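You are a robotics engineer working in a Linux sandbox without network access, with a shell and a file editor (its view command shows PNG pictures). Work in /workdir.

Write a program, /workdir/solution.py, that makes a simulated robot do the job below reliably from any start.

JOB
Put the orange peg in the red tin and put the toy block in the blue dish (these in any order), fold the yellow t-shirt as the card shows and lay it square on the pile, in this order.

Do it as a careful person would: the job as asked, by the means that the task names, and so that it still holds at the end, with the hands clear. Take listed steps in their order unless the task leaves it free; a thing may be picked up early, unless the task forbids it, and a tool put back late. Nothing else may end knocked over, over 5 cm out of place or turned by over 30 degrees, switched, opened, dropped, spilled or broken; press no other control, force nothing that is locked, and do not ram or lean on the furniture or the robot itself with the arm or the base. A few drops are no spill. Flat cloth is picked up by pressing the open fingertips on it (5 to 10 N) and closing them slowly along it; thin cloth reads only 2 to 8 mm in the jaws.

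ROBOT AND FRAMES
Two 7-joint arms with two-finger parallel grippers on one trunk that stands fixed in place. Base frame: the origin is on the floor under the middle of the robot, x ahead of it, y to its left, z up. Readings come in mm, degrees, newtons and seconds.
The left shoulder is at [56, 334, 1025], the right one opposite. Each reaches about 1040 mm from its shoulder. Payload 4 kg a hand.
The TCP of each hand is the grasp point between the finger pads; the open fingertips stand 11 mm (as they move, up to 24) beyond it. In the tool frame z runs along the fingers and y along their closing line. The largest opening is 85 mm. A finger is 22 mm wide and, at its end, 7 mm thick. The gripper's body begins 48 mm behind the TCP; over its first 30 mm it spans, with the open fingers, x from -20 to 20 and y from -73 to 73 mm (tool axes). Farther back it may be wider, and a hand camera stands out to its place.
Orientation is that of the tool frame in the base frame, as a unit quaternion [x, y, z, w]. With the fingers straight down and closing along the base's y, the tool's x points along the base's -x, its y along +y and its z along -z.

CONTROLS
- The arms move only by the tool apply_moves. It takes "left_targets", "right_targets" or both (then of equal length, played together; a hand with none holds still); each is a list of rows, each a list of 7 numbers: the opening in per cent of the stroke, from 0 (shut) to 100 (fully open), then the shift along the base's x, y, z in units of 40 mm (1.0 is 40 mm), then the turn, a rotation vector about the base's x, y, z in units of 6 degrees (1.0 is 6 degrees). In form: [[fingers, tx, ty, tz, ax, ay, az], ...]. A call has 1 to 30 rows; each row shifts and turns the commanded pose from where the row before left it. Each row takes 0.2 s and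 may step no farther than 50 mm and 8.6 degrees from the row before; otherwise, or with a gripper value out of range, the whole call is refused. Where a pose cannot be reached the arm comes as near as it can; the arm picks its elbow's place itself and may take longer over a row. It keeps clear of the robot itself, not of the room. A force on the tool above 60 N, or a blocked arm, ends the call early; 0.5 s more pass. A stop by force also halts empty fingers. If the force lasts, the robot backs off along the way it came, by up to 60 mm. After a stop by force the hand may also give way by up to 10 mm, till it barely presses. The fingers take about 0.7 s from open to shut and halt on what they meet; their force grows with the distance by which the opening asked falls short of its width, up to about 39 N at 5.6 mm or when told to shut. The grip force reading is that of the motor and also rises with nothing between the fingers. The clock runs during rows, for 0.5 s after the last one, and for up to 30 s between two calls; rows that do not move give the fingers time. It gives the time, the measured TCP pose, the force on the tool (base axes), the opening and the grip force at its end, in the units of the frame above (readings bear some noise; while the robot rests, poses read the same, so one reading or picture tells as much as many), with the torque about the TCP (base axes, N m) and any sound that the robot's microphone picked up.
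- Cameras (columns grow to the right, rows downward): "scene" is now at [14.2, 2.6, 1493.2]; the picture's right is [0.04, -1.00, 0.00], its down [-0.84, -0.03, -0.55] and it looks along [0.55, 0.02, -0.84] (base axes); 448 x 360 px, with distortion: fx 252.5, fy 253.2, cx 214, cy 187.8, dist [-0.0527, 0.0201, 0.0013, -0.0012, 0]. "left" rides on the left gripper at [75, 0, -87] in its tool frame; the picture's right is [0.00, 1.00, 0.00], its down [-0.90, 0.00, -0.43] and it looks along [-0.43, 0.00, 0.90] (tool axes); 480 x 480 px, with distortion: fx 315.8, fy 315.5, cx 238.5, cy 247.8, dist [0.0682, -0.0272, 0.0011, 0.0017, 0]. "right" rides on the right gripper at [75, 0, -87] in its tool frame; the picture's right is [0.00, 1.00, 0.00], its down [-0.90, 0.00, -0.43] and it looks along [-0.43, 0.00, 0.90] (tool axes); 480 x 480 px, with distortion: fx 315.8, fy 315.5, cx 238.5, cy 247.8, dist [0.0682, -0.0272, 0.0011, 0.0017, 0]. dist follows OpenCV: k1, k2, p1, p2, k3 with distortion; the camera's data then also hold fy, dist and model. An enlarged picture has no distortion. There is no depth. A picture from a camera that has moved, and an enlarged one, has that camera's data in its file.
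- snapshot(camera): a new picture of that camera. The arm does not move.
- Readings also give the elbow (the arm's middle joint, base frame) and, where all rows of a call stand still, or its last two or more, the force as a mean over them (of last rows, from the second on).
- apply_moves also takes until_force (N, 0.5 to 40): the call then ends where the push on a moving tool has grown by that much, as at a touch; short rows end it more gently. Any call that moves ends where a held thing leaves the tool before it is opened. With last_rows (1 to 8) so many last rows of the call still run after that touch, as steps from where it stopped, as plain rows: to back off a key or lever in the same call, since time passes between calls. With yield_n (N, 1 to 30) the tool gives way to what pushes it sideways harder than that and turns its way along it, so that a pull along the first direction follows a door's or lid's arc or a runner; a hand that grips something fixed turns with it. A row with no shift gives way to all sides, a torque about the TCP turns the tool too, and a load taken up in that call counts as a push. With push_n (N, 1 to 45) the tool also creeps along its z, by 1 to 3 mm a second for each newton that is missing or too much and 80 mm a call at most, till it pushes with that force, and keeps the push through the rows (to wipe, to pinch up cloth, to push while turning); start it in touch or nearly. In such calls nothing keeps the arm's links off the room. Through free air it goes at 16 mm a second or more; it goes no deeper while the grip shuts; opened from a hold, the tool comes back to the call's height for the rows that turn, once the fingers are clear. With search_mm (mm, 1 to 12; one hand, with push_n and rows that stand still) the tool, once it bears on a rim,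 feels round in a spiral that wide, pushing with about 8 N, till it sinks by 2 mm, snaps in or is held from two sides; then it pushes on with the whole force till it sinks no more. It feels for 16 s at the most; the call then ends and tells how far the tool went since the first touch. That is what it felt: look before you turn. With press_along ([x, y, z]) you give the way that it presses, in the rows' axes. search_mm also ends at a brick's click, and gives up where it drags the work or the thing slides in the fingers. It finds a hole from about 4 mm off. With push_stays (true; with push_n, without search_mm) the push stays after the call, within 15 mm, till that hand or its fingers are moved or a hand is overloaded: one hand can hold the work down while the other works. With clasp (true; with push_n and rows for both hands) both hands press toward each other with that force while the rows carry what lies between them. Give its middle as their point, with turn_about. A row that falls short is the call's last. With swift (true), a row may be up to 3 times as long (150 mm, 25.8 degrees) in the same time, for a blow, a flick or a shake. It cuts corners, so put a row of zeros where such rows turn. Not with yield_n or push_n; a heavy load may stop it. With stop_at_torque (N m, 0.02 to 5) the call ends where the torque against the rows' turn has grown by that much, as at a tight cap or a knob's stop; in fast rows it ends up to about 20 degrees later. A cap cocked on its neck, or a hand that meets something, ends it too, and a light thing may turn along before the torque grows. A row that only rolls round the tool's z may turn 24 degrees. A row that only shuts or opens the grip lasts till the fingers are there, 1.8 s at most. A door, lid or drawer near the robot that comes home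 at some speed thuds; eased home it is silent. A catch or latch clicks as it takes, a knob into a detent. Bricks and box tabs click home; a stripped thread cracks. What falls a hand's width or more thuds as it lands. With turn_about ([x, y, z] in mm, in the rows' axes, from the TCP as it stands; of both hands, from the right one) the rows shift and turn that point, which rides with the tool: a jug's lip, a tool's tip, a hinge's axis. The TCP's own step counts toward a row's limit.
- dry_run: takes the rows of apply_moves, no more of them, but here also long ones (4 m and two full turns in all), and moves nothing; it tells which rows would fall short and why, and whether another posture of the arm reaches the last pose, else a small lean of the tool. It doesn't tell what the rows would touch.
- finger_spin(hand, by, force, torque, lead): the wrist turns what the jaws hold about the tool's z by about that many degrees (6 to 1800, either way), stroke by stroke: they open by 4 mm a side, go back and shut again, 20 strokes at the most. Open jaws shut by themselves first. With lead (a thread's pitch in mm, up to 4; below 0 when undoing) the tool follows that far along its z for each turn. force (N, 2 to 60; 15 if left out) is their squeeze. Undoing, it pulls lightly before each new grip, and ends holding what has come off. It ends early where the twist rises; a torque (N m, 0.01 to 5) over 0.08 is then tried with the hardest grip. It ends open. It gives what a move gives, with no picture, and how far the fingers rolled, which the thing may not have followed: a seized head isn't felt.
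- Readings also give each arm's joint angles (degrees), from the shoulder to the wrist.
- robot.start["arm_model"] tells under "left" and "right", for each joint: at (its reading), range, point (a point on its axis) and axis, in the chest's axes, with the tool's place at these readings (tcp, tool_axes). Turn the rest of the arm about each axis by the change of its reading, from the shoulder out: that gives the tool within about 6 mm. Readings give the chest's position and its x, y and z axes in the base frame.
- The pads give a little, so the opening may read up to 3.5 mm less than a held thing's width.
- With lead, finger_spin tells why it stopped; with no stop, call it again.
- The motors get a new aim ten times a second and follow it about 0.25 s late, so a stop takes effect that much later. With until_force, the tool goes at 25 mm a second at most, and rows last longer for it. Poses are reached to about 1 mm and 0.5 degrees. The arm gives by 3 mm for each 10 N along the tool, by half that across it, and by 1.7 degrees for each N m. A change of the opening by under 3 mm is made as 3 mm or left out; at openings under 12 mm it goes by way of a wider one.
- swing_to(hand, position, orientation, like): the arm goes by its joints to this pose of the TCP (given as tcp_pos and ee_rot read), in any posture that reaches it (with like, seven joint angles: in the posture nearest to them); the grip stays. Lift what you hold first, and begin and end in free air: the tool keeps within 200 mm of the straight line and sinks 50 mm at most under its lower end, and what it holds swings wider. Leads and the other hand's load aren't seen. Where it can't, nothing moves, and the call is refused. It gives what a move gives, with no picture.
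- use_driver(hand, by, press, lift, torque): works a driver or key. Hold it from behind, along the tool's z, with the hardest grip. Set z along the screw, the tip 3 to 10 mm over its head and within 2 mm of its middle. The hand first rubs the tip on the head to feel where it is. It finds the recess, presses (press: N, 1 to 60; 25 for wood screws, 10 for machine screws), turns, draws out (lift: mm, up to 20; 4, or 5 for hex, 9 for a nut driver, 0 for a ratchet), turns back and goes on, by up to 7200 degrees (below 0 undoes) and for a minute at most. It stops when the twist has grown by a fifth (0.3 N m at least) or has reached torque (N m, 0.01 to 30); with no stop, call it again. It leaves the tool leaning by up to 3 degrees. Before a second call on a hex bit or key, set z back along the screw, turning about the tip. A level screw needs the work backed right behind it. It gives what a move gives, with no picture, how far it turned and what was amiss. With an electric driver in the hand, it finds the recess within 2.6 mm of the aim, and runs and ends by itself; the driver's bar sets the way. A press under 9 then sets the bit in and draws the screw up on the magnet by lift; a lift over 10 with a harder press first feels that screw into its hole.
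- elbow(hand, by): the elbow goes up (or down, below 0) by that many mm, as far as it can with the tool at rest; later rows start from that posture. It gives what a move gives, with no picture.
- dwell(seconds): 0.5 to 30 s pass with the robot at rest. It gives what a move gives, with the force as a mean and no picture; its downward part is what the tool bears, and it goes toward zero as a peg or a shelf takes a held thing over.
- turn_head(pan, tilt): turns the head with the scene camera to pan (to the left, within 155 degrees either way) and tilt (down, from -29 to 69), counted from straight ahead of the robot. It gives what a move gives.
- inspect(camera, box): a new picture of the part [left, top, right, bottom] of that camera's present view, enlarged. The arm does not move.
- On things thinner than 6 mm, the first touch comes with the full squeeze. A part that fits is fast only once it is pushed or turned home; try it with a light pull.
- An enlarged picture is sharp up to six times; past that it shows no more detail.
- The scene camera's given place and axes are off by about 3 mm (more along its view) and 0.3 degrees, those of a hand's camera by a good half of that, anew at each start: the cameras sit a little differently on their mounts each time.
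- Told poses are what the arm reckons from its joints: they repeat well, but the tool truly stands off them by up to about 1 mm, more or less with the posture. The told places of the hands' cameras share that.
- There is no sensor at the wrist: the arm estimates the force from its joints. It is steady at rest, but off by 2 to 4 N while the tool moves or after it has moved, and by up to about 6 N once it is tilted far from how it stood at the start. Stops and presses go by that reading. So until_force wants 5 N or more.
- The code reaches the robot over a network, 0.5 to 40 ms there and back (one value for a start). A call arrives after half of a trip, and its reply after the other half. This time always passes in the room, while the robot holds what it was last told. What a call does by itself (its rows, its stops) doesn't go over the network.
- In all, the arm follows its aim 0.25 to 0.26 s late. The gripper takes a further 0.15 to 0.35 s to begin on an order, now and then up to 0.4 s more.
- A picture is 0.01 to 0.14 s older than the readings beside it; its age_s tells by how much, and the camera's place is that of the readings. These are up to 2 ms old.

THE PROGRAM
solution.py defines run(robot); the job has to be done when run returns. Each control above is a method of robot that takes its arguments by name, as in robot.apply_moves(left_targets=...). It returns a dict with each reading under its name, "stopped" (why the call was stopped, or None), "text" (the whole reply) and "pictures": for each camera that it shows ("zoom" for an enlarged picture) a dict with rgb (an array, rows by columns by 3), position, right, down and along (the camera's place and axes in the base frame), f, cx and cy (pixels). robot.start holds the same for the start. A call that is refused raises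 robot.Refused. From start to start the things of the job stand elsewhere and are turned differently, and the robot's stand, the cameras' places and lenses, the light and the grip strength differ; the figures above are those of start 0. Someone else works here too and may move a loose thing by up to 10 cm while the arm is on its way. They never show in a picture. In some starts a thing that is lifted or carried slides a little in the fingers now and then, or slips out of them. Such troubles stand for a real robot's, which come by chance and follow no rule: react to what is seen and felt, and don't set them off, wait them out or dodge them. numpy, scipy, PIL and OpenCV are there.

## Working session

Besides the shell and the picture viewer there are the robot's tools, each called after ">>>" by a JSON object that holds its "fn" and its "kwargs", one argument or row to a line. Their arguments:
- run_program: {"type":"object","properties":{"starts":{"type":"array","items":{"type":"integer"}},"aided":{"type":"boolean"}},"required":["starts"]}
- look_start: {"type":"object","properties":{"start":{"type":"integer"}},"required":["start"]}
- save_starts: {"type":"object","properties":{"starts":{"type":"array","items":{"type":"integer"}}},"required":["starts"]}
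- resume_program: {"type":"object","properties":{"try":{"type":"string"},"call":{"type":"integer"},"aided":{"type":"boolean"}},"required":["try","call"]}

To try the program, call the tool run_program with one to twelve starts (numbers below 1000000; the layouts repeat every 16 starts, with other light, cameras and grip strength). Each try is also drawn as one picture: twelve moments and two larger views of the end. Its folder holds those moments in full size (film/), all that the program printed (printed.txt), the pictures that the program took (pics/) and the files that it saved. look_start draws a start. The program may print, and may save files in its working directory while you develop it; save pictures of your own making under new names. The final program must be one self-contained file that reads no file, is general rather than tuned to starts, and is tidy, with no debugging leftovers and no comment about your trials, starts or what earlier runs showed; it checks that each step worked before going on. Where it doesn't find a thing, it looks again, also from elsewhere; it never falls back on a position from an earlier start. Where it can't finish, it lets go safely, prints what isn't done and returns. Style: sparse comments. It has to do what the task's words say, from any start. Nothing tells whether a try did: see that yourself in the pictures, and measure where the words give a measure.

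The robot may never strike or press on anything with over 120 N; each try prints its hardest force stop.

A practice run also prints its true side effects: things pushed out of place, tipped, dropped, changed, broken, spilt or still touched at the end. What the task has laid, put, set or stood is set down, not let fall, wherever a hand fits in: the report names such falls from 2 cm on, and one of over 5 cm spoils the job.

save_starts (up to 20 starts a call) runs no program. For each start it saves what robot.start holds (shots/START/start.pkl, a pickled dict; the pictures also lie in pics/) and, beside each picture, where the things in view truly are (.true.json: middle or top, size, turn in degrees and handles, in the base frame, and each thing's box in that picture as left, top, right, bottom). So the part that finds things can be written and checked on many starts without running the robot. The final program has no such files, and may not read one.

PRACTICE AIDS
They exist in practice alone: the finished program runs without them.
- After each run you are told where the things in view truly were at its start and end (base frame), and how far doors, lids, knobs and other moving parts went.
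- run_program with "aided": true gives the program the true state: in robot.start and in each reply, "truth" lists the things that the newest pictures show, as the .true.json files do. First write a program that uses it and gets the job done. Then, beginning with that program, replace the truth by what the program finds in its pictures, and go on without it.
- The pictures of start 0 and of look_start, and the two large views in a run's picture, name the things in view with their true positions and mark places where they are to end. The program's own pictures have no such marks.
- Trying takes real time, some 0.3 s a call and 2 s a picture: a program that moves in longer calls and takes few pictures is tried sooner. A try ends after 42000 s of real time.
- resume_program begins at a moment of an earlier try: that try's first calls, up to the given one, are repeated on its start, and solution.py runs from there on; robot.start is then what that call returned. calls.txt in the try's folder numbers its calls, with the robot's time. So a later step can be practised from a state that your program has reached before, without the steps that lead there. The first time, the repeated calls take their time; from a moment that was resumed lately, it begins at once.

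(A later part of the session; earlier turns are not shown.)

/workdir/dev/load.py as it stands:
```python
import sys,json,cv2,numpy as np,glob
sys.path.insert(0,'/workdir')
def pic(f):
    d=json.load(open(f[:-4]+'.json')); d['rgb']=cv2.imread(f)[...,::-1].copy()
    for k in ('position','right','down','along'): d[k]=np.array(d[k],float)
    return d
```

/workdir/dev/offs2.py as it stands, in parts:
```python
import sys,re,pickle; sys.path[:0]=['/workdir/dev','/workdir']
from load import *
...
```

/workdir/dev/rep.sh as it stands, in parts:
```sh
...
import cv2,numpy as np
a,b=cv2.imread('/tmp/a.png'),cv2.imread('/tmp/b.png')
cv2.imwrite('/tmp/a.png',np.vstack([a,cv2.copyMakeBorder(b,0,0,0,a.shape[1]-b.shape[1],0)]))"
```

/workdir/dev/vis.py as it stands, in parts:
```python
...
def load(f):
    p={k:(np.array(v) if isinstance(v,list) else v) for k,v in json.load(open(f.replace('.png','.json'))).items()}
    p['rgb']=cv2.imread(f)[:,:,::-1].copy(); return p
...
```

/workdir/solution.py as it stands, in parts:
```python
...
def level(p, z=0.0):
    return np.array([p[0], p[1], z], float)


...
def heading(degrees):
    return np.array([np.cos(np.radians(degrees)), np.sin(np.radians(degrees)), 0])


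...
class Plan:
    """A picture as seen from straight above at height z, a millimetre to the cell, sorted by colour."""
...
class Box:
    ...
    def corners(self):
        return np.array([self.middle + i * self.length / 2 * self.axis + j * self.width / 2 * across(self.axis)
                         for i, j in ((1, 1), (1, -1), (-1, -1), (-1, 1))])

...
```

>>> {"fn": "run_program", "kwargs": {
  "starts": [152,153,154,155,156,157,158,159,160,162,163,193]
}}

```text
start 152: the program ran to its end; ended at 369 s after 238 calls; force stops 0; side effects: none; picture: runs/094_start152/film.png
truly, at the start (base frame, mm): orange peg middle [476.0, 276.0, 748.0], turned -175.0 degrees; red tin top [655.0, 335.0, 744.0], turned -90.0 degrees; toy block middle [749.0, -312.0, 756.0], turned 1.0 degrees; blue dish top [695.0, -420.0, 744.0], turned -90.0 degrees; yellow t-shirt middle [625.0, -10.0, 742.0], its own corners (two of the hem, then the upper outer ends) [[420.0, 141.0, 742.0], [420.0, -161.0, 743.0], [726.0, -240.0, 743.0], [726.0, 220.0, 743.0]], the middle of its top edge [805.0, -10.0, 742.0], 100% lying open; folded green t-shirt middle [530.0, -380.0, 791.0], turned -90.0 degrees; folded cream t-shirt middle [532.0, -375.0, 770.0], turned -89.0 degrees; folded blue t-shirt middle [527.0, -381.0, 750.0], turned -91.0 degrees; red tin middle [655.0, 335.0, 760.0], turned -90.0 degrees
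truly, at the end (base frame, mm): orange peg middle [661.0, 333.0, 752.0], turned -176.0 degrees; red tin top [655.0, 335.0, 744.0], turned -90.0 degrees; toy block middle [695.0, -421.0, 760.0], turned 82.0 degrees; blue dish top [695.0, -420.0, 744.0], turned -90.0 degrees; yellow t-shirt middle [516.0, -383.0, 814.0], its own corners (two of the hem, then the upper outer ends) [[600.0, -351.0, 809.0], [594.0, -422.0, 812.0], [498.0, -352.0, 806.0], [523.0, -421.0, 813.0]], the middle of its top edge [611.0, -385.0, 809.0], 27% lying open; folded green t-shirt middle [531.0, -380.0, 791.0], turned -90.0 degrees; folded cream t-shirt middle [532.0, -375.0, 770.0], turned -89.0 degrees; folded blue t-shirt middle [527.0, -381.0, 750.0], turned -91.0 degrees; blue dish middle [695.0, -420.0, 750.0], turned -90.0 degrees; red tin middle [655.0, 335.0, 760.0], turned -90.0 degrees

start 153: the program ran to its end; ended at 364 s after 224 calls; force stops 0; side effects: none; picture: runs/094_start153/film.png
truly, at the start (base frame, mm): orange peg middle [451.0, 206.0, 748.0], turned -103.0 degrees; red tin top [655.0, 285.0, 744.0], turned -90.0 degrees; toy block middle [728.0, -353.0, 756.0], turned 131.0 degrees; blue dish top [695.0, -470.0, 744.0], turned -90.0 degrees; yellow t-shirt middle [626.0, -39.0, 742.0], its own corners (two of the hem, then the upper outer ends) [[418.0, 107.0, 742.0], [424.0, -194.0, 742.0], [732.0, -267.0, 743.0], [722.0, 193.0, 743.0]], the middle of its top edge [806.0, -35.0, 742.0], 100% lying open; folded green t-shirt middle [531.0, -430.0, 791.0], turned -90.0 degrees; folded cream t-shirt middle [532.0, -425.0, 770.0], turned -89.0 degrees; folded blue t-shirt middle [527.0, -431.0, 750.0], turned -91.0 degrees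; red tin middle [655.0, 285.0, 760.0], turned -90.0 degrees; blue dish middle [695.0, -470.0, 750.0], turned -90.0 degrees
truly, at the end (base frame, mm): orange peg middle [659.0, 287.0, 752.0], turned 171.0 degrees; red tin top [655.0, 285.0, 744.0], turned -90.0 degrees; toy block middle [695.0, -471.0, 760.0], turned 78.0 degrees; blue dish top [695.0, -470.0, 744.0], turned -90.0 degrees; yellow t-shirt middle [518.0, -430.0, 813.0], its own corners (two of the hem, then the upper outer ends) [[607.0, -399.0, 811.0], [606.0, -473.0, 812.0], [533.0, -388.0, 810.0], [522.0, -468.0, 814.0]], the middle of its top edge [611.0, -441.0, 809.0], 27% lying open; folded green t-shirt middle [531.0, -430.0, 791.0], turned -90.0 degrees; folded cream t-shirt middle [532.0, -425.0, 770.0], turned -89.0 degrees; folded blue t-shirt middle [527.0, -431.0, 750.0], turned -91.0 degrees; blue dish middle [695.0, -470.0, 750.0], turned -90.0 degrees; red tin middle [655.0, 285.0, 760.0], turned -90.0 degrees

start 154: the program ran to its end; ended at 373 s after 230 calls; force stops 0; side effects: none; picture: runs/094_start154/film.png
truly, at the start (base frame, mm): orange peg middle [478.0, 402.0, 748.0], turned 177.0 degrees; red tin top [655.0, 285.0, 744.0], turned -90.0 degrees; toy block middle [766.0, -326.0, 756.0], turned 104.0 degrees; blue dish top [695.0, -470.0, 744.0], turned -90.0 degrees; yellow t-shirt middle [639.0, -38.0, 742.0], its own corners (two of the hem, then the upper outer ends) [[437.0, 116.0, 742.0], [431.0, -185.0, 742.0], [735.0, -270.0, 743.0], [744.0, 190.0, 743.0]], the middle of its top edge [819.0, -42.0, 742.0], 100% lying open; red tin middle [655.0, 285.0, 760.0], turned -90.0 degrees; folded green t-shirt middle [531.0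, -430.0, 791.0], turned -90.0 degrees; folded cream t-shirt middle [532.0, -425.0, 770.0], turned -89.0 degrees; folded blue t-shirt middle [527.0, -431.0, 750.0], turned -91.0 degrees; blue dish middle [695.0, -470.0, 750.0], turned -90.0 degrees
truly, at the end (base frame, mm): orange peg middle [658.0, 281.0, 752.0], turned 171.0 degrees; red tin top [655.0, 285.0, 744.0], turned -90.0 degrees; toy block middle [696.0, -472.0, 760.0], turned 78.0 degrees; blue dish top [695.0, -470.0, 744.0], turned -90.0 degrees; yellow t-shirt middle [517.0, -438.0, 813.0], its own corners (two of the hem, then the upper outer ends) [[603.0, -415.0, 811.0], [597.0, -474.0, 813.0], [536.0, -390.0, 810.0], [542.0, -479.0, 814.0]], the middle of its top edge [611.0, -444.0, 813.0], 27% lying open; folded green t-shirt middle [531.0, -430.0, 791.0], turned -90.0 degrees; folded cream t-shirt middle [532.0, -425.0, 770.0], turned -89.0 degrees; folded blue t-shirt middle [527.0, -431.0, 750.0], turned -91.0 degrees; blue dish middle [695.0, -470.0, 750.0], turned -90.0 degrees; red tin middle [655.0, 285.0, 760.0], turned -90.0 degrees

start 155: the program ran to its end; ended at 360 s after 222 calls; force stops 0; side effects: none; picture: runs/094_start155/film.png
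truly, at the start (base frame, mm): orange peg middle [473.0, 322.0, 748.0], turned -24.0 degrees; red tin top [655.0, 385.0, 744.0], turned -90.0 degrees; toy block middle [561.0, -155.0, 756.0], turned -71.0 degrees; blue dish top [770.0, -289.0, 744.0], turned 100.0 degrees; yellow t-shirt middle [625.0, 40.0, 742.0], its own corners (two of the hem, then the upper outer ends) [[420.0, 191.0, 742.0], [420.0, -111.0, 743.0], [726.0, -190.0, 743.0], [726.0, 270.0, 743.0]], the middle of its top edge [805.0, 40.0, 742.0], 100% lying open; red tin middle [655.0, 385.0, 760.0], turned -90.0 degrees; folded green t-shirt middle [530.0, -330.0, 791.0], turned -90.0 degrees; folded cream t-shirt middle [532.0, -325.0, 770.0], turned -89.0 degrees; folded blue t-shirt middle [527.0, -331.0, 750.0], turned -91.0 degrees; blue dish middle [770.0, -289.0, 750.0], turned 100.0 degrees
truly, at the end (base frame, mm): orange peg middle [657.0, 383.0, 752.0], turned 9.0 degrees; red tin top [655.0, 385.0, 744.0], turned -90.0 degrees; toy block middle [769.0, -291.0, 760.0], turned -87.0 degrees; blue dish top [770.0, -289.0, 744.0], turned 100.0 degrees; yellow t-shirt middle [522.0, -336.0, 813.0], its own corners (two of the hem, then the upper outer ends) [[608.0, -315.0, 811.0], [611.0, -369.0, 818.0], [542.0, -289.0, 810.0], [528.0, -362.0, 811.0]], the middle of its top edge [613.0, -335.0, 815.0], 27% lying open; folded green t-shirt middle [531.0, -330.0, 791.0], turned -90.0 degrees; folded cream t-shirt middle [532.0, -325.0, 770.0], turned -89.0 degrees; folded blue t-shirt middle [527.0, -331.0, 750.0], turned -91.0 degrees; red tin middle [655.0, 385.0, 760.0], turned -90.0 degrees

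start 156: the program ran to its end; ended at 365 s after 224 calls; force stops 0; side effects: none; picture: runs/094_start156/film.png
truly, at the start (base frame, mm): orange peg middle [522.0, 347.0, 748.0], turned -69.0 degrees; red tin top [655.0, 385.0, 744.0], turned -90.0 degrees; toy block middle [722.0, -219.0, 756.0], turned 92.0 degrees; blue dish top [744.0, -325.0, 744.0], turned -180.0 degrees; yellow t-shirt middle [624.0, 67.0, 742.0], its own corners (two of the hem, then the upper outer ends) [[416.0, 213.0, 742.0], [422.0, -88.0, 742.0], [730.0, -161.0, 743.0], [720.0, 299.0, 743.0]], the middle of its top edge [804.0, 71.0, 742.0], 100% lying open; folded green t-shirt middle [546.0, -338.0, 791.0], turned -86.0 degrees; folded cream t-shirt middle [546.0, -330.0, 770.0], turned -85.0 degrees; folded blue t-shirt middle [542.0, -338.0, 750.0], turned -87.0 degrees; red tin middle [655.0, 385.0, 760.0], turned -90.0 degrees; blue dish middle [744.0, -325.0, 750.0], turned -180.0 degrees
truly, at the end (base frame, mm): orange peg middle [656.0, 384.0, 752.0], turned 1.0 degrees; red tin top [655.0, 385.0, 744.0], turned -90.0 degrees; toy block middle [743.0, -328.0, 760.0], turned -180.0 degrees; blue dish top [744.0, -325.0, 744.0], turned -180.0 degrees; yellow t-shirt middle [535.0, -339.0, 813.0], its own corners (two of the hem, then the upper outer ends) [[624.0, -308.0, 813.0], [630.0, -389.0, 811.0], [540.0, -286.0, 810.0], [553.0, -373.0, 811.0]], the middle of its top edge [627.0, -332.0, 811.0], 28% lying open; folded green t-shirt middle [546.0, -338.0, 791.0], turned -86.0 degrees; folded cream t-shirt middle [546.0, -330.0, 770.0], turned -85.0 degrees; folded blue t-shirt middle [542.0, -338.0, 750.0], turned -87.0 degrees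; red tin middle [655.0, 385.0, 760.0], turned -90.0 degrees

start 157: the program ran to its end; ended at 408 s after 247 calls; force stops 0; side effects: none; picture: runs/094_start157/film.png
truly, at the start (base frame, mm): orange peg middle [599.0, 328.0, 748.0], turned 24.0 degrees; red tin top [568.0, 482.0, 744.0], turned -106.0 degrees; toy block middle [725.0, -206.0, 756.0], turned 108.0 degrees; blue dish top [695.0, -320.0, 744.0], turned -90.0 degrees; yellow t-shirt middle [625.0, 90.0, 742.0], its own corners (two of the hem, then the upper outer ends) [[420.0, 241.0, 742.0], [420.0, -61.0, 743.0], [726.0, -140.0, 743.0], [726.0, 320.0, 743.0]], the middle of its top edge [805.0, 90.0, 742.0], 100% lying open; folded green t-shirt middle [530.0, -280.0, 791.0], turned -90.0 degrees; folded cream t-shirt middle [532.0, -275.0, 770.0], turned -89.0 degrees; folded blue t-shirt middle [527.0, -281.0, 750.0], turned -91.0 degrees; red tin middle [568.0, 482.0, 760.0], turned -106.0 degrees; blue dish middle [695.0, -320.0, 750.0], turned -90.0 degrees
truly, at the end (base frame, mm): orange peg middle [570.0, 481.0, 752.0], turned 15.0 degrees; red tin top [568.0, 482.0, 744.0], turned -106.0 degrees; toy block middle [696.0, -320.0, 760.0], turned -179.0 degrees; blue dish top [695.0, -320.0, 744.0], turned -90.0 degrees; yellow t-shirt middle [518.0, -276.0, 814.0], its own corners (two of the hem, then the upper outer ends) [[610.0, -256.0, 813.0], [591.0, -305.0, 812.0], [526.0, -229.0, 810.0], [519.0, -312.0, 815.0]], the middle of its top edge [615.0, -279.0, 813.0], 25% lying open; red tin middle [568.0, 482.0, 760.0], turned -106.0 degrees; folded green t-shirt middle [531.0, -280.0, 791.0], turned -90.0 degrees; folded cream t-shirt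 middle [532.0, -275.0, 770.0], turned -89.0 degrees; folded blue t-shirt middle [527.0, -281.0, 750.0], turned -91.0 degrees; blue dish middle [695.0, -320.0, 750.0], turned -90.0 degrees

start 158: the program ran to its end; ended at 356 s after 228 calls; force stops 0; side effects: none; picture: runs/094_start158/film.png
truly, at the start (base frame, mm): orange peg middle [550.0, 394.0, 748.0], turned -68.0 degrees; red tin top [655.0, 435.0, 744.0], turned -90.0 degrees; toy block middle [727.0, -188.0, 756.0], turned 77.0 degrees; blue dish top [695.0, -320.0, 744.0], turned -90.0 degrees; yellow t-shirt middle [622.0, 119.0, 742.0], its own corners (two of the hem, then the upper outer ends) [[415.0, 267.0, 742.0], [419.0, -34.0, 742.0], [726.0, -110.0, 743.0], [720.0, 350.0, 743.0]], the middle of its top edge [802.0, 121.0, 742.0], 100% lying open; folded green t-shirt middle [530.0, -280.0, 791.0], turned -90.0 degrees; folded cream t-shirt middle [532.0, -275.0, 770.0], turned -89.0 degrees; folded blue t-shirt middle [527.0, -281.0, 750.0], turned -91.0 degrees; blue dish middle [695.0, -320.0, 750.0], turned -90.0 degrees; red tin middle [655.0, 435.0, 760.0], turned -90.0 degrees
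truly, at the end (base frame, mm): orange peg middle [656.0, 433.0, 752.0], turned 5.0 degrees; red tin top [655.0, 435.0, 744.0], turned -90.0 degrees; toy block middle [694.0, -320.0, 760.0], turned 91.0 degrees; blue dish top [695.0, -320.0, 744.0], turned -90.0 degrees; yellow t-shirt middle [517.0, -278.0, 814.0], its own corners (two of the hem, then the upper outer ends) [[603.0, -274.0, 811.0], [591.0, -303.0, 810.0], [531.0, -231.0, 810.0], [514.0, -324.0, 813.0]], the middle of its top edge [614.0, -273.0, 808.0], 25% lying open; red tin middle [655.0, 435.0, 760.0], turned -90.0 degrees; folded green t-shirt middle [531.0, -280.0, 791.0], turned -90.0 degrees; folded cream t-shirt middle [532.0, -275.0, 770.0], turned -89.0 degrees; folded blue t-shirt middle [527.0, -281.0, 750.0], turned -91.0 degrees; blue dish middle [695.0, -320.0, 750.0], turned -90.0 degrees

start 159: the program ran to its end; ended at 390 s after 229 calls; force stops 0; side effects: none; picture: runs/094_start159/film.png
truly, at the start (base frame, mm): orange peg middle [517.0, 438.0, 748.0], turned 131.0 degrees; red tin top [655.0, 385.0, 744.0], turned -90.0 degrees; toy block middle [728.0, -273.0, 756.0], turned -43.0 degrees; blue dish top [695.0, -370.0, 744.0], turned -90.0 degrees; yellow t-shirt middle [633.0, 57.0, 742.0], its own corners (two of the hem, then the upper outer ends) [[441.0, 224.0, 742.0], [416.0, -76.0, 742.0], [714.0, -180.0, 743.0], [752.0, 279.0, 743.0]], the middle of its top edge [812.0, 43.0, 742.0], 100% lying open; red tin middle [655.0, 385.0, 760.0], turned -90.0 degrees; folded green t-shirt middle [530.0, -330.0, 791.0], turned -90.0 degrees; folded cream t-shirt middle [532.0, -325.0, 770.0], turned -89.0 degrees; folded blue t-shirt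 middle [527.0, -331.0, 750.0], turned -91.0 degrees
truly, at the end (base frame, mm): orange peg middle [659.0, 383.0, 752.0], turned -175.0 degrees; red tin top [655.0, 385.0, 744.0], turned -90.0 degrees; toy block middle [697.0, -370.0, 760.0], turned -93.0 degrees; blue dish top [695.0, -370.0, 744.0], turned -90.0 degrees; yellow t-shirt middle [506.0, -323.0, 819.0], its own corners (two of the hem, then the upper outer ends) [[576.0, -329.0, 808.0], [565.0, -360.0, 811.0], [511.0, -261.0, 819.0], [509.0, -376.0, 818.0]], the middle of its top edge [593.0, -319.0, 809.0], 22% lying open; folded green t-shirt middle [531.0, -330.0, 791.0], turned -90.0 degrees; folded cream t-shirt middle [532.0, -325.0, 770.0], turned -89.0 degrees; folded blue t-shirt middle [527.0, -331.0, 750.0], turned -91.0 degrees; red tin middle [655.0, 385.0, 760.0], turned -90.0 degrees; blue dish middle [695.0, -370.0, 750.0], turned -90.0 degrees

start 160: the program ran to its end; ended at 361 s after 226 calls; force stops 0; side effects: none; picture: runs/094_start160/film.png
truly, at the start (base frame, mm): orange peg middle [529.0, 347.0, 748.0], turned -12.0 degrees; red tin top [655.0, 435.0, 744.0], turned -90.0 degrees; toy block middle [752.0, -198.0, 756.0], turned -147.0 degrees; blue dish top [695.0, -320.0, 744.0], turned -90.0 degrees; yellow t-shirt middle [640.0, 113.0, 742.0], its own corners (two of the hem, then the upper outer ends) [[443.0, 274.0, 742.0], [427.0, -27.0, 742.0], [729.0, -123.0, 743.0], [753.0, 337.0, 743.0]], the middle of its top edge [820.0, 103.0, 742.0], 100% lying open; red tin middle [655.0, 435.0, 760.0], turned -90.0 degrees; folded green t-shirt middle [530.0, -280.0, 791.0], turned -90.0 degrees; folded cream t-shirt middle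 [532.0, -275.0, 770.0], turned -89.0 degrees; folded blue t-shirt middle [527.0, -281.0, 750.0], turned -91.0 degrees
truly, at the end (base frame, mm): orange peg middle [657.0, 434.0, 752.0], turned 7.0 degrees; red tin top [655.0, 435.0, 744.0], turned -90.0 degrees; toy block middle [694.0, -321.0, 760.0], turned -178.0 degrees; blue dish top [695.0, -320.0, 744.0], turned -90.0 degrees; yellow t-shirt middle [514.0, -279.0, 814.0], its own corners (two of the hem, then the upper outer ends) [[603.0, -260.0, 811.0], [591.0, -335.0, 810.0], [521.0, -226.0, 810.0], [531.0, -333.0, 814.0]], the middle of its top edge [606.0, -281.0, 815.0], 27% lying open; red tin middle [655.0, 435.0, 760.0], turned -90.0 degrees; folded green t-shirt middle [531.0, -280.0, 791.0], turned -90.0 degrees; folded cream t-shirt middle [532.0, -275.0, 770.0], turned -89.0 degrees; folded blue t-shirt middle [527.0, -281.0, 750.0], turned -91.0 degrees; blue dish middle [695.0, -320.0, 750.0], turned -90.0 degrees

start 162: the program ran to its end; ended at 365 s after 241 calls; force stops 0; side effects: none; picture: runs/094_start162/film.png
truly, at the start (base frame, mm): orange peg middle [471.0, 388.0, 748.0], turned 29.0 degrees; red tin top [655.0, 385.0, 744.0], turned -90.0 degrees; toy block middle [770.0, -219.0, 756.0], turned -109.0 degrees; blue dish top [695.0, -370.0, 744.0], turned -90.0 degrees; yellow t-shirt middle [641.0, 57.0, 742.0], its own corners (two of the hem, then the upper outer ends) [[442.0, 215.0, 742.0], [430.0, -85.0, 742.0], [732.0, -177.0, 743.0], [751.0, 283.0, 743.0]], the middle of its top edge [821.0, 49.0, 742.0], 100% lying open; folded green t-shirt middle [530.0, -330.0, 791.0], turned -90.0 degrees; folded cream t-shirt middle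 [532.0, -325.0, 770.0], turned -89.0 degrees; folded blue t-shirt middle [527.0, -331.0, 750.0], turned -91.0 degrees; red tin middle [655.0, 385.0, 760.0], turned -90.0 degrees
truly, at the end (base frame, mm): orange peg middle [656.0, 384.0, 752.0], turned 9.0 degrees; red tin top [655.0, 385.0, 744.0], turned -90.0 degrees; toy block middle [693.0, -371.0, 760.0], turned -93.0 degrees; blue dish top [695.0, -370.0, 744.0], turned -90.0 degrees; yellow t-shirt middle [518.0, -333.0, 813.0], its own corners (two of the hem, then the upper outer ends) [[602.0, -303.0, 813.0], [602.0, -365.0, 811.0], [539.0, -299.0, 809.0], [527.0, -383.0, 813.0]], the middle of its top edge [612.0, -329.0, 809.0], 26% lying open; folded green t-shirt middle [531.0, -330.0, 791.0], turned -90.0 degrees; folded cream t-shirt middle [532.0, -325.0, 770.0], turned -89.0 degrees; folded blue t-shirt middle [527.0, -331.0, 750.0], turned -91.0 degrees; red tin middle [655.0, 385.0, 760.0], turned -90.0 degrees; blue dish middle [695.0, -370.0, 750.0], turned -90.0 degrees

start 163: the program ran to its end; ended at 366 s after 224 calls; force stops 0; side effects: none; picture: runs/094_start163/film.png
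truly, at the start (base frame, mm): orange peg middle [500.0, 358.0, 748.0], turned 108.0 degrees; red tin top [705.0, 385.0, 744.0], turned -90.0 degrees; toy block middle [663.0, -162.0, 756.0], turned 6.0 degrees; blue dish top [745.0, -370.0, 744.0], turned -90.0 degrees; yellow t-shirt middle [688.0, 54.0, 742.0], its own corners (two of the hem, then the upper outer ends) [[482.0, 203.0, 742.0], [484.0, -98.0, 743.0], [790.0, -176.0, 743.0], [787.0, 285.0, 743.0]], the middle of its top edge [868.0, 55.0, 742.0], 100% lying open; folded green t-shirt middle [580.0, -330.0, 791.0], turned -90.0 degrees; folded cream t-shirt middle [582.0, -325.0, 770.0], turned -89.0 degrees; folded blue t-shirt middle [577.0, -331.0, 750.0], turned -91.0 degrees; red tin middle [705.0, 385.0, 760.0], turned -90.0 degrees; blue dish middle [745.0, -370.0, 750.0], turned -90.0 degrees
truly, at the end (base frame, mm): orange peg middle [709.0, 383.0, 752.0], turned -171.0 degrees; red tin top [705.0, 385.0, 744.0], turned -90.0 degrees; toy block middle [742.0, -372.0, 760.0], turned 87.0 degrees; blue dish top [745.0, -370.0, 744.0], turned -90.0 degrees; yellow t-shirt middle [563.0, -332.0, 815.0], its own corners (two of the hem, then the upper outer ends) [[651.0, -303.0, 810.0], [646.0, -364.0, 810.0], [577.0, -287.0, 810.0], [577.0, -356.0, 811.0]], the middle of its top edge [658.0, -331.0, 808.0], 27% lying open; folded green t-shirt middle [581.0, -330.0, 791.0], turned -90.0 degrees; folded cream t-shirt middle [582.0, -325.0, 770.0], turned -89.0 degrees; folded blue t-shirt middle [577.0, -331.0, 750.0], turned -91.0 degrees; red tin middle [705.0, 385.0, 760.0], turned -90.0 degrees; blue dish middle [745.0, -370.0, 750.0], turned -90.0 degrees

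start 193: the program ran to its end; ended at 354 s after 224 calls; force stops 0; side effects: none; picture: runs/094_start193/film.png
truly, at the start (base frame, mm): orange peg middle [466.0, 226.0, 748.0], turned 7.0 degrees; red tin top [501.0, 402.0, 744.0], turned -116.0 degrees; toy block middle [700.0, -307.0, 756.0], turned -131.0 degrees; blue dish top [695.0, -420.0, 744.0], turned -90.0 degrees; yellow t-shirt middle [625.0, -10.0, 742.0], its own corners (two of the hem, then the upper outer ends) [[420.0, 141.0, 742.0], [420.0, -161.0, 743.0], [726.0, -240.0, 743.0], [726.0, 220.0, 743.0]], the middle of its top edge [805.0, -10.0, 742.0], 100% lying open; folded green t-shirt middle [530.0, -380.0, 791.0], turned -90.0 degrees; folded cream t-shirt middle [532.0, -375.0, 770.0], turned -89.0 degrees; folded blue t-shirt middle [527.0, -381.0, 750.0], turned -91.0 degrees; blue dish middle [695.0, -420.0, 750.0], turned -90.0 degrees; red tin middle [501.0, 402.0, 760.0], turned -116.0 degrees
truly, at the end (base frame, mm): orange peg middle [504.0, 398.0, 752.0], turned 10.0 degrees; red tin top [501.0, 402.0, 744.0], turned -116.0 degrees; toy block middle [693.0, -419.0, 760.0], turned 172.0 degrees; blue dish top [695.0, -420.0, 744.0], turned -90.0 degrees; yellow t-shirt middle [519.0, -378.0, 812.0], its own corners (two of the hem, then the upper outer ends) [[606.0, -346.0, 809.0], [611.0, -408.0, 816.0], [538.0, -338.0, 810.0], [529.0, -434.0, 816.0]], the middle of its top edge [608.0, -375.0, 810.0], 27% lying open; folded green t-shirt middle [531.0, -380.0, 791.0], turned -90.0 degrees; red tin middle [501.0, 402.0, 760.0], turned -116.0 degrees; folded cream t-shirt middle [532.0, -375.0, 770.0], turned -89.0 degrees; folded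 blue t-shirt middle [527.0, -381.0, 750.0], turned -91.0 degrees; blue dish middle [695.0, -420.0, 750.0], turned -90.0 degrees
```

```bash
cd /workdir; python3 dev/fin2.py 094; cat runs/094_*/printed.txt
```

```text
152 near/far/right/left [ 0 -6  2 -2] 189 x 181 turn -2 fill 0.91
153 near/far/right/left [ 0 -4  1  2] 194 x 175 turn -4 fill 0.91
154 near/far/right/left [ 2 -4  7 -5] 191 x 176 turn -4 fill 0.94
155 near/far/right/left [-2  0  5 -4] 195 x 180 turn 2 fill 0.91
156 near/far/right/left [-5 -2  7 -2] 190 x 178 turn -3 fill 0.92
157 near/far/right/left [ 4 -6 -7  7] 194 x 179 turn -3 fill 0.92
158 near/far/right/left [ 4 -4 -7  3] 196 x 173 turn -4 fill 0.90
159 near/far/right/left [ -4 -18  -4   4] 171 x 174 turn -5 fill 0.87
160 near/far/right/left [  0 -10   9   6] 196 x 184 turn -4 fill 0.86
162 near/far/right/left [ 0 -4  0 -3] 194 x 176 turn -0 fill 0.93
163 near/far/right/left [-2 -6  4  1] 188 x 184 turn -2 fill 0.91
193 near/far/right/left [ 0 -8 -3  5] 189 x 179 turn 2 fill 0.95
```

View /tmp/a.png

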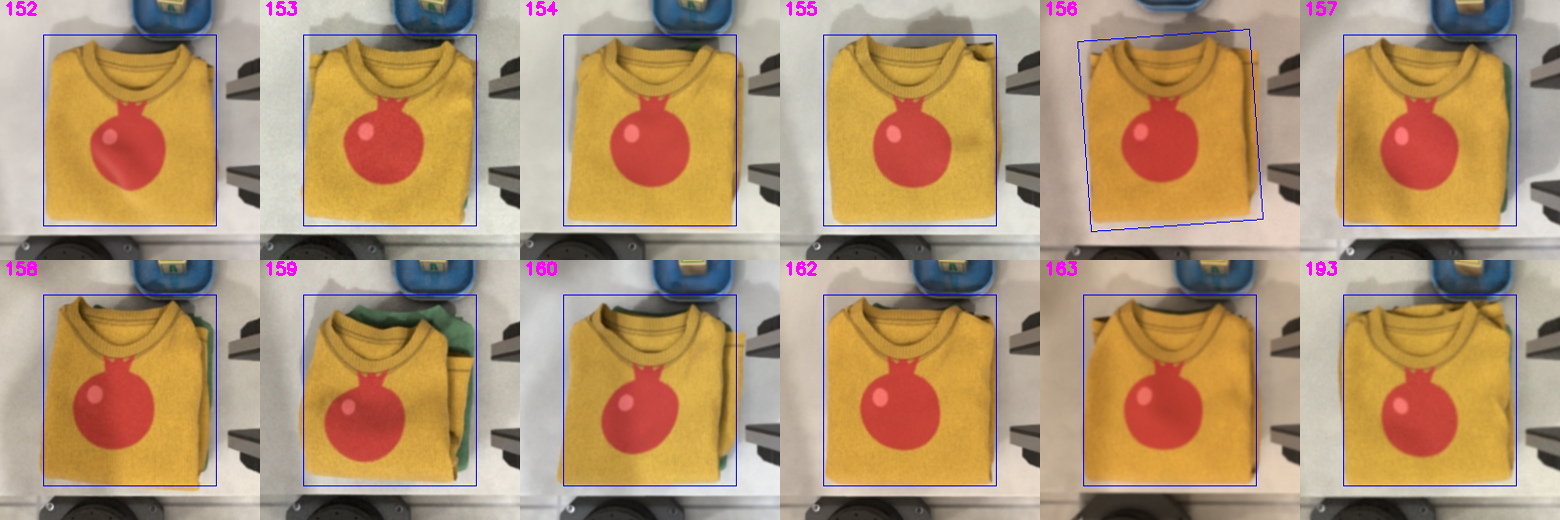

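```bash
cd /workdir; cmp solution.py dev/final_094.py && cmp solution.py runs/094_start159/solution.py && echo same; python3 - <<'E'
import glob,re
for r in sorted(glob.glob('/workdir/runs/094*')):
    c=''.join({'apply_moves':'m','snapshot':'S','inspect':'I','dwell':'|','swing_to':'w','turn_head':'h'}[l.split()[-1]] for l in open(r+'/calls.txt'))
    print(r[-3:],re.sub('m+',lambda m:str(len(m[0])),c)[6:])
E
python3 - <<'E'
import sys; sys.path[:0]=['/workdir/dev','/workdir']
from load import *
from solution import *
fs=sorted(glob.glob('/workdir/runs/094_start159/pics/*.png')); R=[f for f in fs if 'right' in f]
k=[i for i,f in enumerate(fs) if 'left' in f][-1]
sel=fs[k-1:]
sel=sel[:1]+sel[3:4]+sel[7:]
sel=sel[:7]+sel[-3:] if len(sel)>10 else sel
ims=[]
for f in sel:
    im=cv2.resize(cv2.imread(f),(280,260)); cv2.putText(im,f.split('/')[-1],(4,16),0,.55,(255,0,255),2); ims.append(im)
while len(ims)%5: ims.append(ims[0]*0)
cv2.imwrite('/tmp/a.png',np.vstack([np.hstack(ims[i:i+5]) for i in range(0,len(ims),5)]))
E
```

```text
same
152 III1S1S2S5S6SS1III1S1S2S4III1S1S2S5S6SS1I1S1S1IIII3SS5|6II3S9I3S9II3S9I3S9I5I5I1S9SS6S1I1S1S9I2I1I1I3I1I1I1I1I4S8S1
153 III1S1S2S5S6SS1III1S1S2S5S6SS1I1S1S1IIII3SS5|6II3S9I3S9II3S9I3S9I5I5I1S9SS6S1I1S1S9I2I1I3I1I1I1I1I4w1S8S1
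154 III1S1S2S5S6SS1III1S1S2S5S6SS1I1S1S1IIII3SS5|6I5II3S9I3S9II3S9I3S9I5I5I1S9SS6S1I1S1S9I2I1I1I3I1I1I1I1I4S8S1
155 III1S1S2S5S6SS1III1S1S2S5S6SS1I1S1S1IIII3SS5|6II3S9I3S9II3S9I3S9I5I5I1S9SS6S1I1S1S9I2I1I3I1I1I1I1I4S8S1
156 III1S1S2S5S6SS1III1S1S2S5S6SS1I1S1S1IIII3SS5|6II3S9I3S9II3S9I3S9I5I5I1S9SS6S1I1S1S9I2I1I1I3I1I1I1I1I4S8S1
157 III1S1S2S5S6SS1III1S1S2S5S6SS1I1S1S1IIII3SS5|6II3S9I3S9II3S9I3S9I5I5I1S9SS6S1I1S1S2w8I2I1I1I3I1I1I1I1I4S8S6S6S6S1
158 III1S1S2S5S6SS1III1S1S2S5S6SS1I1S1S1IIII3SS5|6II3S9I3S9II3S9I3S9I5I5I1S9SS6S1I1S1S2w8I2I1I1I1I3I1I1I1I1I4S8S1
159 III1S1S2S5S6SS1III1S1S1S2S5S6SS1I1S1S1IIII3SS5|6II3S9I3S9II3S9I3S9I5I5I1S9SS6S1I1S1S9I2I3I1I1I1I4S8S8S1
160 III1S1S2S5S6SS1III1S1S2S5S6SS1I1S1S1IIII3SS5|6II3S9I3S9II3S9I3S9I5I5I1S9SS6S1I1S1S2w8I2I1I1I3I1I1I1I1I4S8S1
162 III1S1S2S5III1S1S2S5S6SS1III1S1S2S5S6SS1I1S1S1IIII3SS5|6II3S9I3S9II3S9I3S9I5I5I1S9SS6S1I1S1S9I2I1I1I1I3I1I1I1I1I4S8S1
163 III1S1S2S5S6SS1III1S1S2S5S6SS1I1S1S1IIII3SS5|6II3S9I3S9II3S9I3S9I5I5I1S9SS6S1I1S1S9I2I1I1I3I1I1I1I1I4S8S1
193 III1S1S2S5S6SS1III1S1S2S5S6SS1I1S1S1IIII3SS5|6II3S9I3S9II3S9I3S9I5I5I1S9SS6S1I1S1S9I2I1I1I3I1I1I1I1I4S8S1
```

View /tmp/a.png

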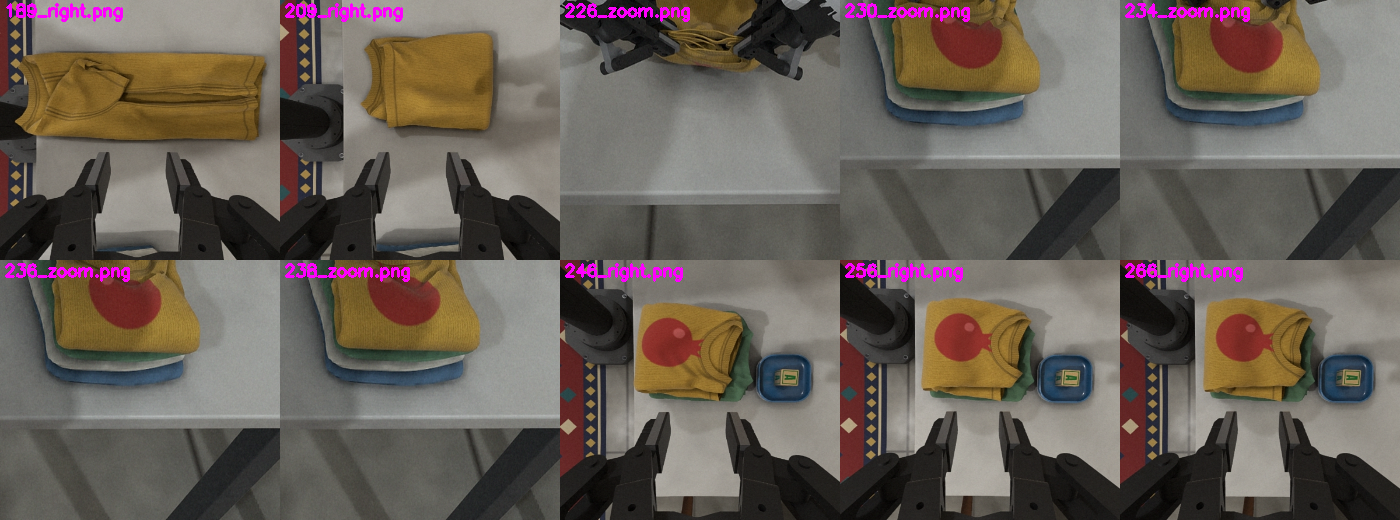

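```bash
cd /workdir && cmp solution.py dev/final_094.py && echo same && wc -l solution.py && ls && ls dev | head -100 && cat dev/fin2.py && cat dev/ba.py
```

```text
same
1248 solution.py
dev
parts
pics
runs
shots
solution.py
start0
ba.py
brush.py
col.py
d_017.py
e1.py
e2.py
e3.py
e4.py
e5.py
e6.py
e7.py
end.sh
exp.py
fin.py
fin2.py
final_063.py
final_077.py
final_080.py
final_089.py
final_094.py
g.py
grid.py
h.sh
keys.py
kin.py
lab.py
laid.py
lay.sh
layA.py
layv.sh
lg.sh
lib.py
load.py
loss.py
mk.sh
mock.py
mont.py
multi.py
offs.py
offs2.py
ort.py
parts_026
parts_027
parts_055
parts_063
parts_077
parts_080
parts_089
parts_094
pk.py
prof.py
rel.sh
relA.py
relv.py
rep.sh
ruck.py
seq.py
sides.py
sl.sh
stage.py
story.py
strip.py
sub.py
t1.py
tab.py
tidy.py
top.sh
turns.py
vis.py
import sys,re; sys.path[:0]=['/workdir/dev','/workdir']
from load import *
from solution import *
# usage: fin2.py RUN: last hand picture against the true pile (199 x 180), and the last picture of tin and dish
ims=[]
for r in [r for k in sys.argv[1].split(',') for r in sorted(glob.glob(f'/workdir/runs/{k}*'),key=lambda r:int(r.split('start')[-1]))]:
    n=int(r.split('start')[-1])
    T={t['name']:t for t in json.load(open(f'/workdir/shots/{n%16}/pics/000_scene.true.json'))['things'] if 'centre' in t}['folded green t-shirt']
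    pile=Box(level(T['centre'],801),heading(T['yaw']+90),199,180); p=pic(sorted(glob.glob(r+'/pics/*right.png'))[-1])
    plan=Plan(p,pile.middle,135,812); c=plan.points(plan.shirt())
    if len(c)>1000:
        own=(c-pile.middle)@np.stack([pile.axis,across(pile.axis)],1)
        ext=np.r_[-own[:,0].min()-99.5,own[:,0].max()-99.5,-own[:,1].min()-90,own[:,1].max()-90]; b=box_round(c).along(X)
        print(n,'near/far/right/left',ext.round().astype(int),'%d x %d'%(b.length,b.width),'turn %.0f'%(bearing(b.axis)-bearing(pile.axis)),'fill %.2f'%(len(c)/b.length/b.width))
    im=np.ascontiguousarray(plan.rgb[...,::-1]); im=cv2.convertScaleAbs(im,alpha=min(2,225/max(1,np.percentile(im[...,2],97))))
    cv2.polylines(im,[np.int32((pile.corners()[:,:2]-plan.corner)[:,::-1])],True,(255,0,0),1)
    im=cv2.resize(im[::-1,::-1],(260,260),interpolation=cv2.INTER_CUBIC); cv2.putText(im,str(n),(4,14),0,0.55,(255,0,255),2); ims.append(im)
while len(ims)%6: ims.append(ims[0]*0)
cv2.imwrite('/tmp/a.png',np.vstack([np.hstack(ims[i:i+6]) for i in range(0,len(ims),6)]))
import sys,re; sys.path[:0]=['/workdir/dev','/workdir']
from load import *
from solution import *
# usage: ba.py N RUN:START ...: last N pictures of the pile from above
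ims=[]
for a in sys.argv[2:]:
    k,n=a.split(':'); n=int(n); r=f'/workdir/runs/{k}_start{n}'
    T={t['name']:t for t in json.load(open(f'/workdir/shots/{n%16}/pics/000_scene.true.json'))['things'] if 'centre' in t}['folded green t-shirt']
    pile=Box(level(T['centre'],801),heading(T['yaw']+90),199,180)
    for f in sorted(glob.glob(r+'/pics/*right.png'))[-int(sys.argv[1]):]:
        plan=Plan(pic(f),pile.middle,135,812); c=plan.points(plan.shirt())
        if len(c)>1000:
            own=(c-pile.middle)@np.stack([pile.axis,across(pile.axis)],1)
            ext=np.r_[-own[:,0].min()-99.5,own[:,0].max()-99.5,-own[:,1].min()-90,own[:,1].max()-90]; b=box_round(c).along(X)
            print(a,f[-13:-10],'near/far/right/left',ext.round().astype(int),'%d x %d'%(b.length,b.width),'turn %.0f'%(bearing(b.axis)-bearing(pile.axis)),'fill %.2f'%(len(c)/b.length/b.width))
        im=np.ascontiguousarray(plan.rgb[...,::-1]); im=cv2.convertScaleAbs(im,alpha=min(2,225/max(1,np.percentile(im[...,2],97))))
        cv2.polylines(im,[np.int32((pile.corners()[:,:2]-plan.corner)[:,::-1])],True,(255,0,0),1)
        im=cv2.resize(im[::-1,::-1],(260,260),interpolation=cv2.INTER_CUBIC); cv2.putText(im,a,(4,14),0,0.55,(255,0,255),2); ims.append(im)
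w=min(6,len(ims))
while len(ims)%w: ims.append(ims[0]*0)
cv2.imwrite('/tmp/a.png',np.vstack([np.hstack(ims[i:i+w]) for i in range(0,len(ims),w)]))
```

```bash
cd /workdir && d=$(find . -maxdepth 3 -type d -name '*094*' | grep -v dev); echo "$d"; for x in $d; do ls $x | head -30; done | head -80
```

```text
./runs/094_start155
./runs/094_start154
./runs/094_start156
./runs/094_start153
./runs/094_start159
./runs/094_start158
./runs/094_start162
./runs/094_start193
./runs/094_start157
./runs/094_start163
./runs/094_start152
./runs/094_start160
calls.txt
film
film.png
pics
printed.txt
solution.py
calls.txt
film
film.png
pics
printed.txt
solution.py
calls.txt
film
film.png
pics
printed.txt
solution.py
calls.txt
film
film.png
pics
printed.txt
solution.py
calls.txt
film
film.png
pics
printed.txt
solution.py
calls.txt
film
film.png
pics
printed.txt
solution.py
calls.txt
film
film.png
pics
printed.txt
solution.py
calls.txt
film
film.png
pics
printed.txt
solution.py
calls.txt
film
film.png
pics
printed.txt
solution.py
calls.txt
film
film.png
pics
printed.txt
solution.py
calls.txt
film
film.png
pics
printed.txt
solution.py
calls.txt
film
film.png
pics
printed.txt
solution.py
```

```bash
cd /workdir && python3 dev/fin2.py 094 && cp /tmp/a.png /tmp/fin094.png && cat > dev/big.py <<'E'
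import sys,re; sys.path[:0]=['/workdir/dev','/workdir']
from load import *
from solution import *
# usage: big.py RUN:START ...: last picture of the pile from above, large, with a 10 mm scale
ims=[]
for a in sys.argv[1:]:
    k,n=a.split(':'); n=int(n); r=f'/workdir/runs/{k}_start{n}'
    T={t['name']:t for t in json.load(open(f'/workdir/shots/{n%16}/pics/000_scene.true.json'))['things'] if 'centre' in t}['folded green t-shirt']
    pile=Box(level(T['centre'],801),heading(T['yaw']+90),199,180)
    f=sorted(glob.glob(r+'/pics/*right.png'))[-1]
    plan=Plan(pic(f),pile.middle,135,812)
    im=np.ascontiguousarray(plan.rgb[...,::-1]); im=cv2.convertScaleAbs(im,alpha=min(2,225/max(1,np.percentile(im[...,2],97))))
    im=cv2.resize(im,None,fx=2,fy=2,interpolation=cv2.INTER_CUBIC)
    cv2.polylines(im,[np.int32(2*(pile.corners()[:,:2]-plan.corner)[:,::-1])],True,(255,0,0),1)
    im=np.ascontiguousarray(im[::-1,::-1]); cv2.putText(im,a,(4,16),0,0.6,(255,0,255),2); cv2.line(im,(6,30),(36,30),(0,0,255),2); cv2.putText(im,'15mm',(40,35),0,0.45,(0,0,255),1); ims.append(im)
w=min(3,len(ims))
while len(ims)%w: ims.append(ims[0]*0)
cv2.imwrite('/tmp/b.png',np.vstack([np.hstack(ims[i:i+w]) for i in range(0,len(ims),w)]))
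E
python3 dev/big.py 094:160 094:159 094:158
```

```text
152 near/far/right/left [ 0 -6  2 -2] 189 x 181 turn -2 fill 0.91
153 near/far/right/left [ 0 -4  1  2] 194 x 175 turn -4 fill 0.91
154 near/far/right/left [ 2 -4  7 -5] 191 x 176 turn -4 fill 0.94
155 near/far/right/left [-2  0  5 -4] 195 x 180 turn 2 fill 0.91
156 near/far/right/left [-5 -2  7 -2] 190 x 178 turn -3 fill 0.92
157 near/far/right/left [ 4 -6 -7  7] 194 x 179 turn -3 fill 0.92
158 near/far/right/left [ 4 -4 -7  3] 196 x 173 turn -4 fill 0.90
159 near/far/right/left [ -4 -18  -4   4] 171 x 174 turn -5 fill 0.87
160 near/far/right/left [  0 -10   9   6] 196 x 184 turn -4 fill 0.86
162 near/far/right/left [ 0 -4  0 -3] 194 x 176 turn -0 fill 0.93
163 near/far/right/left [-2 -6  4  1] 188 x 184 turn -2 fill 0.91
193 near/far/right/left [ 0 -8 -3  5] 189 x 179 turn 2 fill 0.95
```

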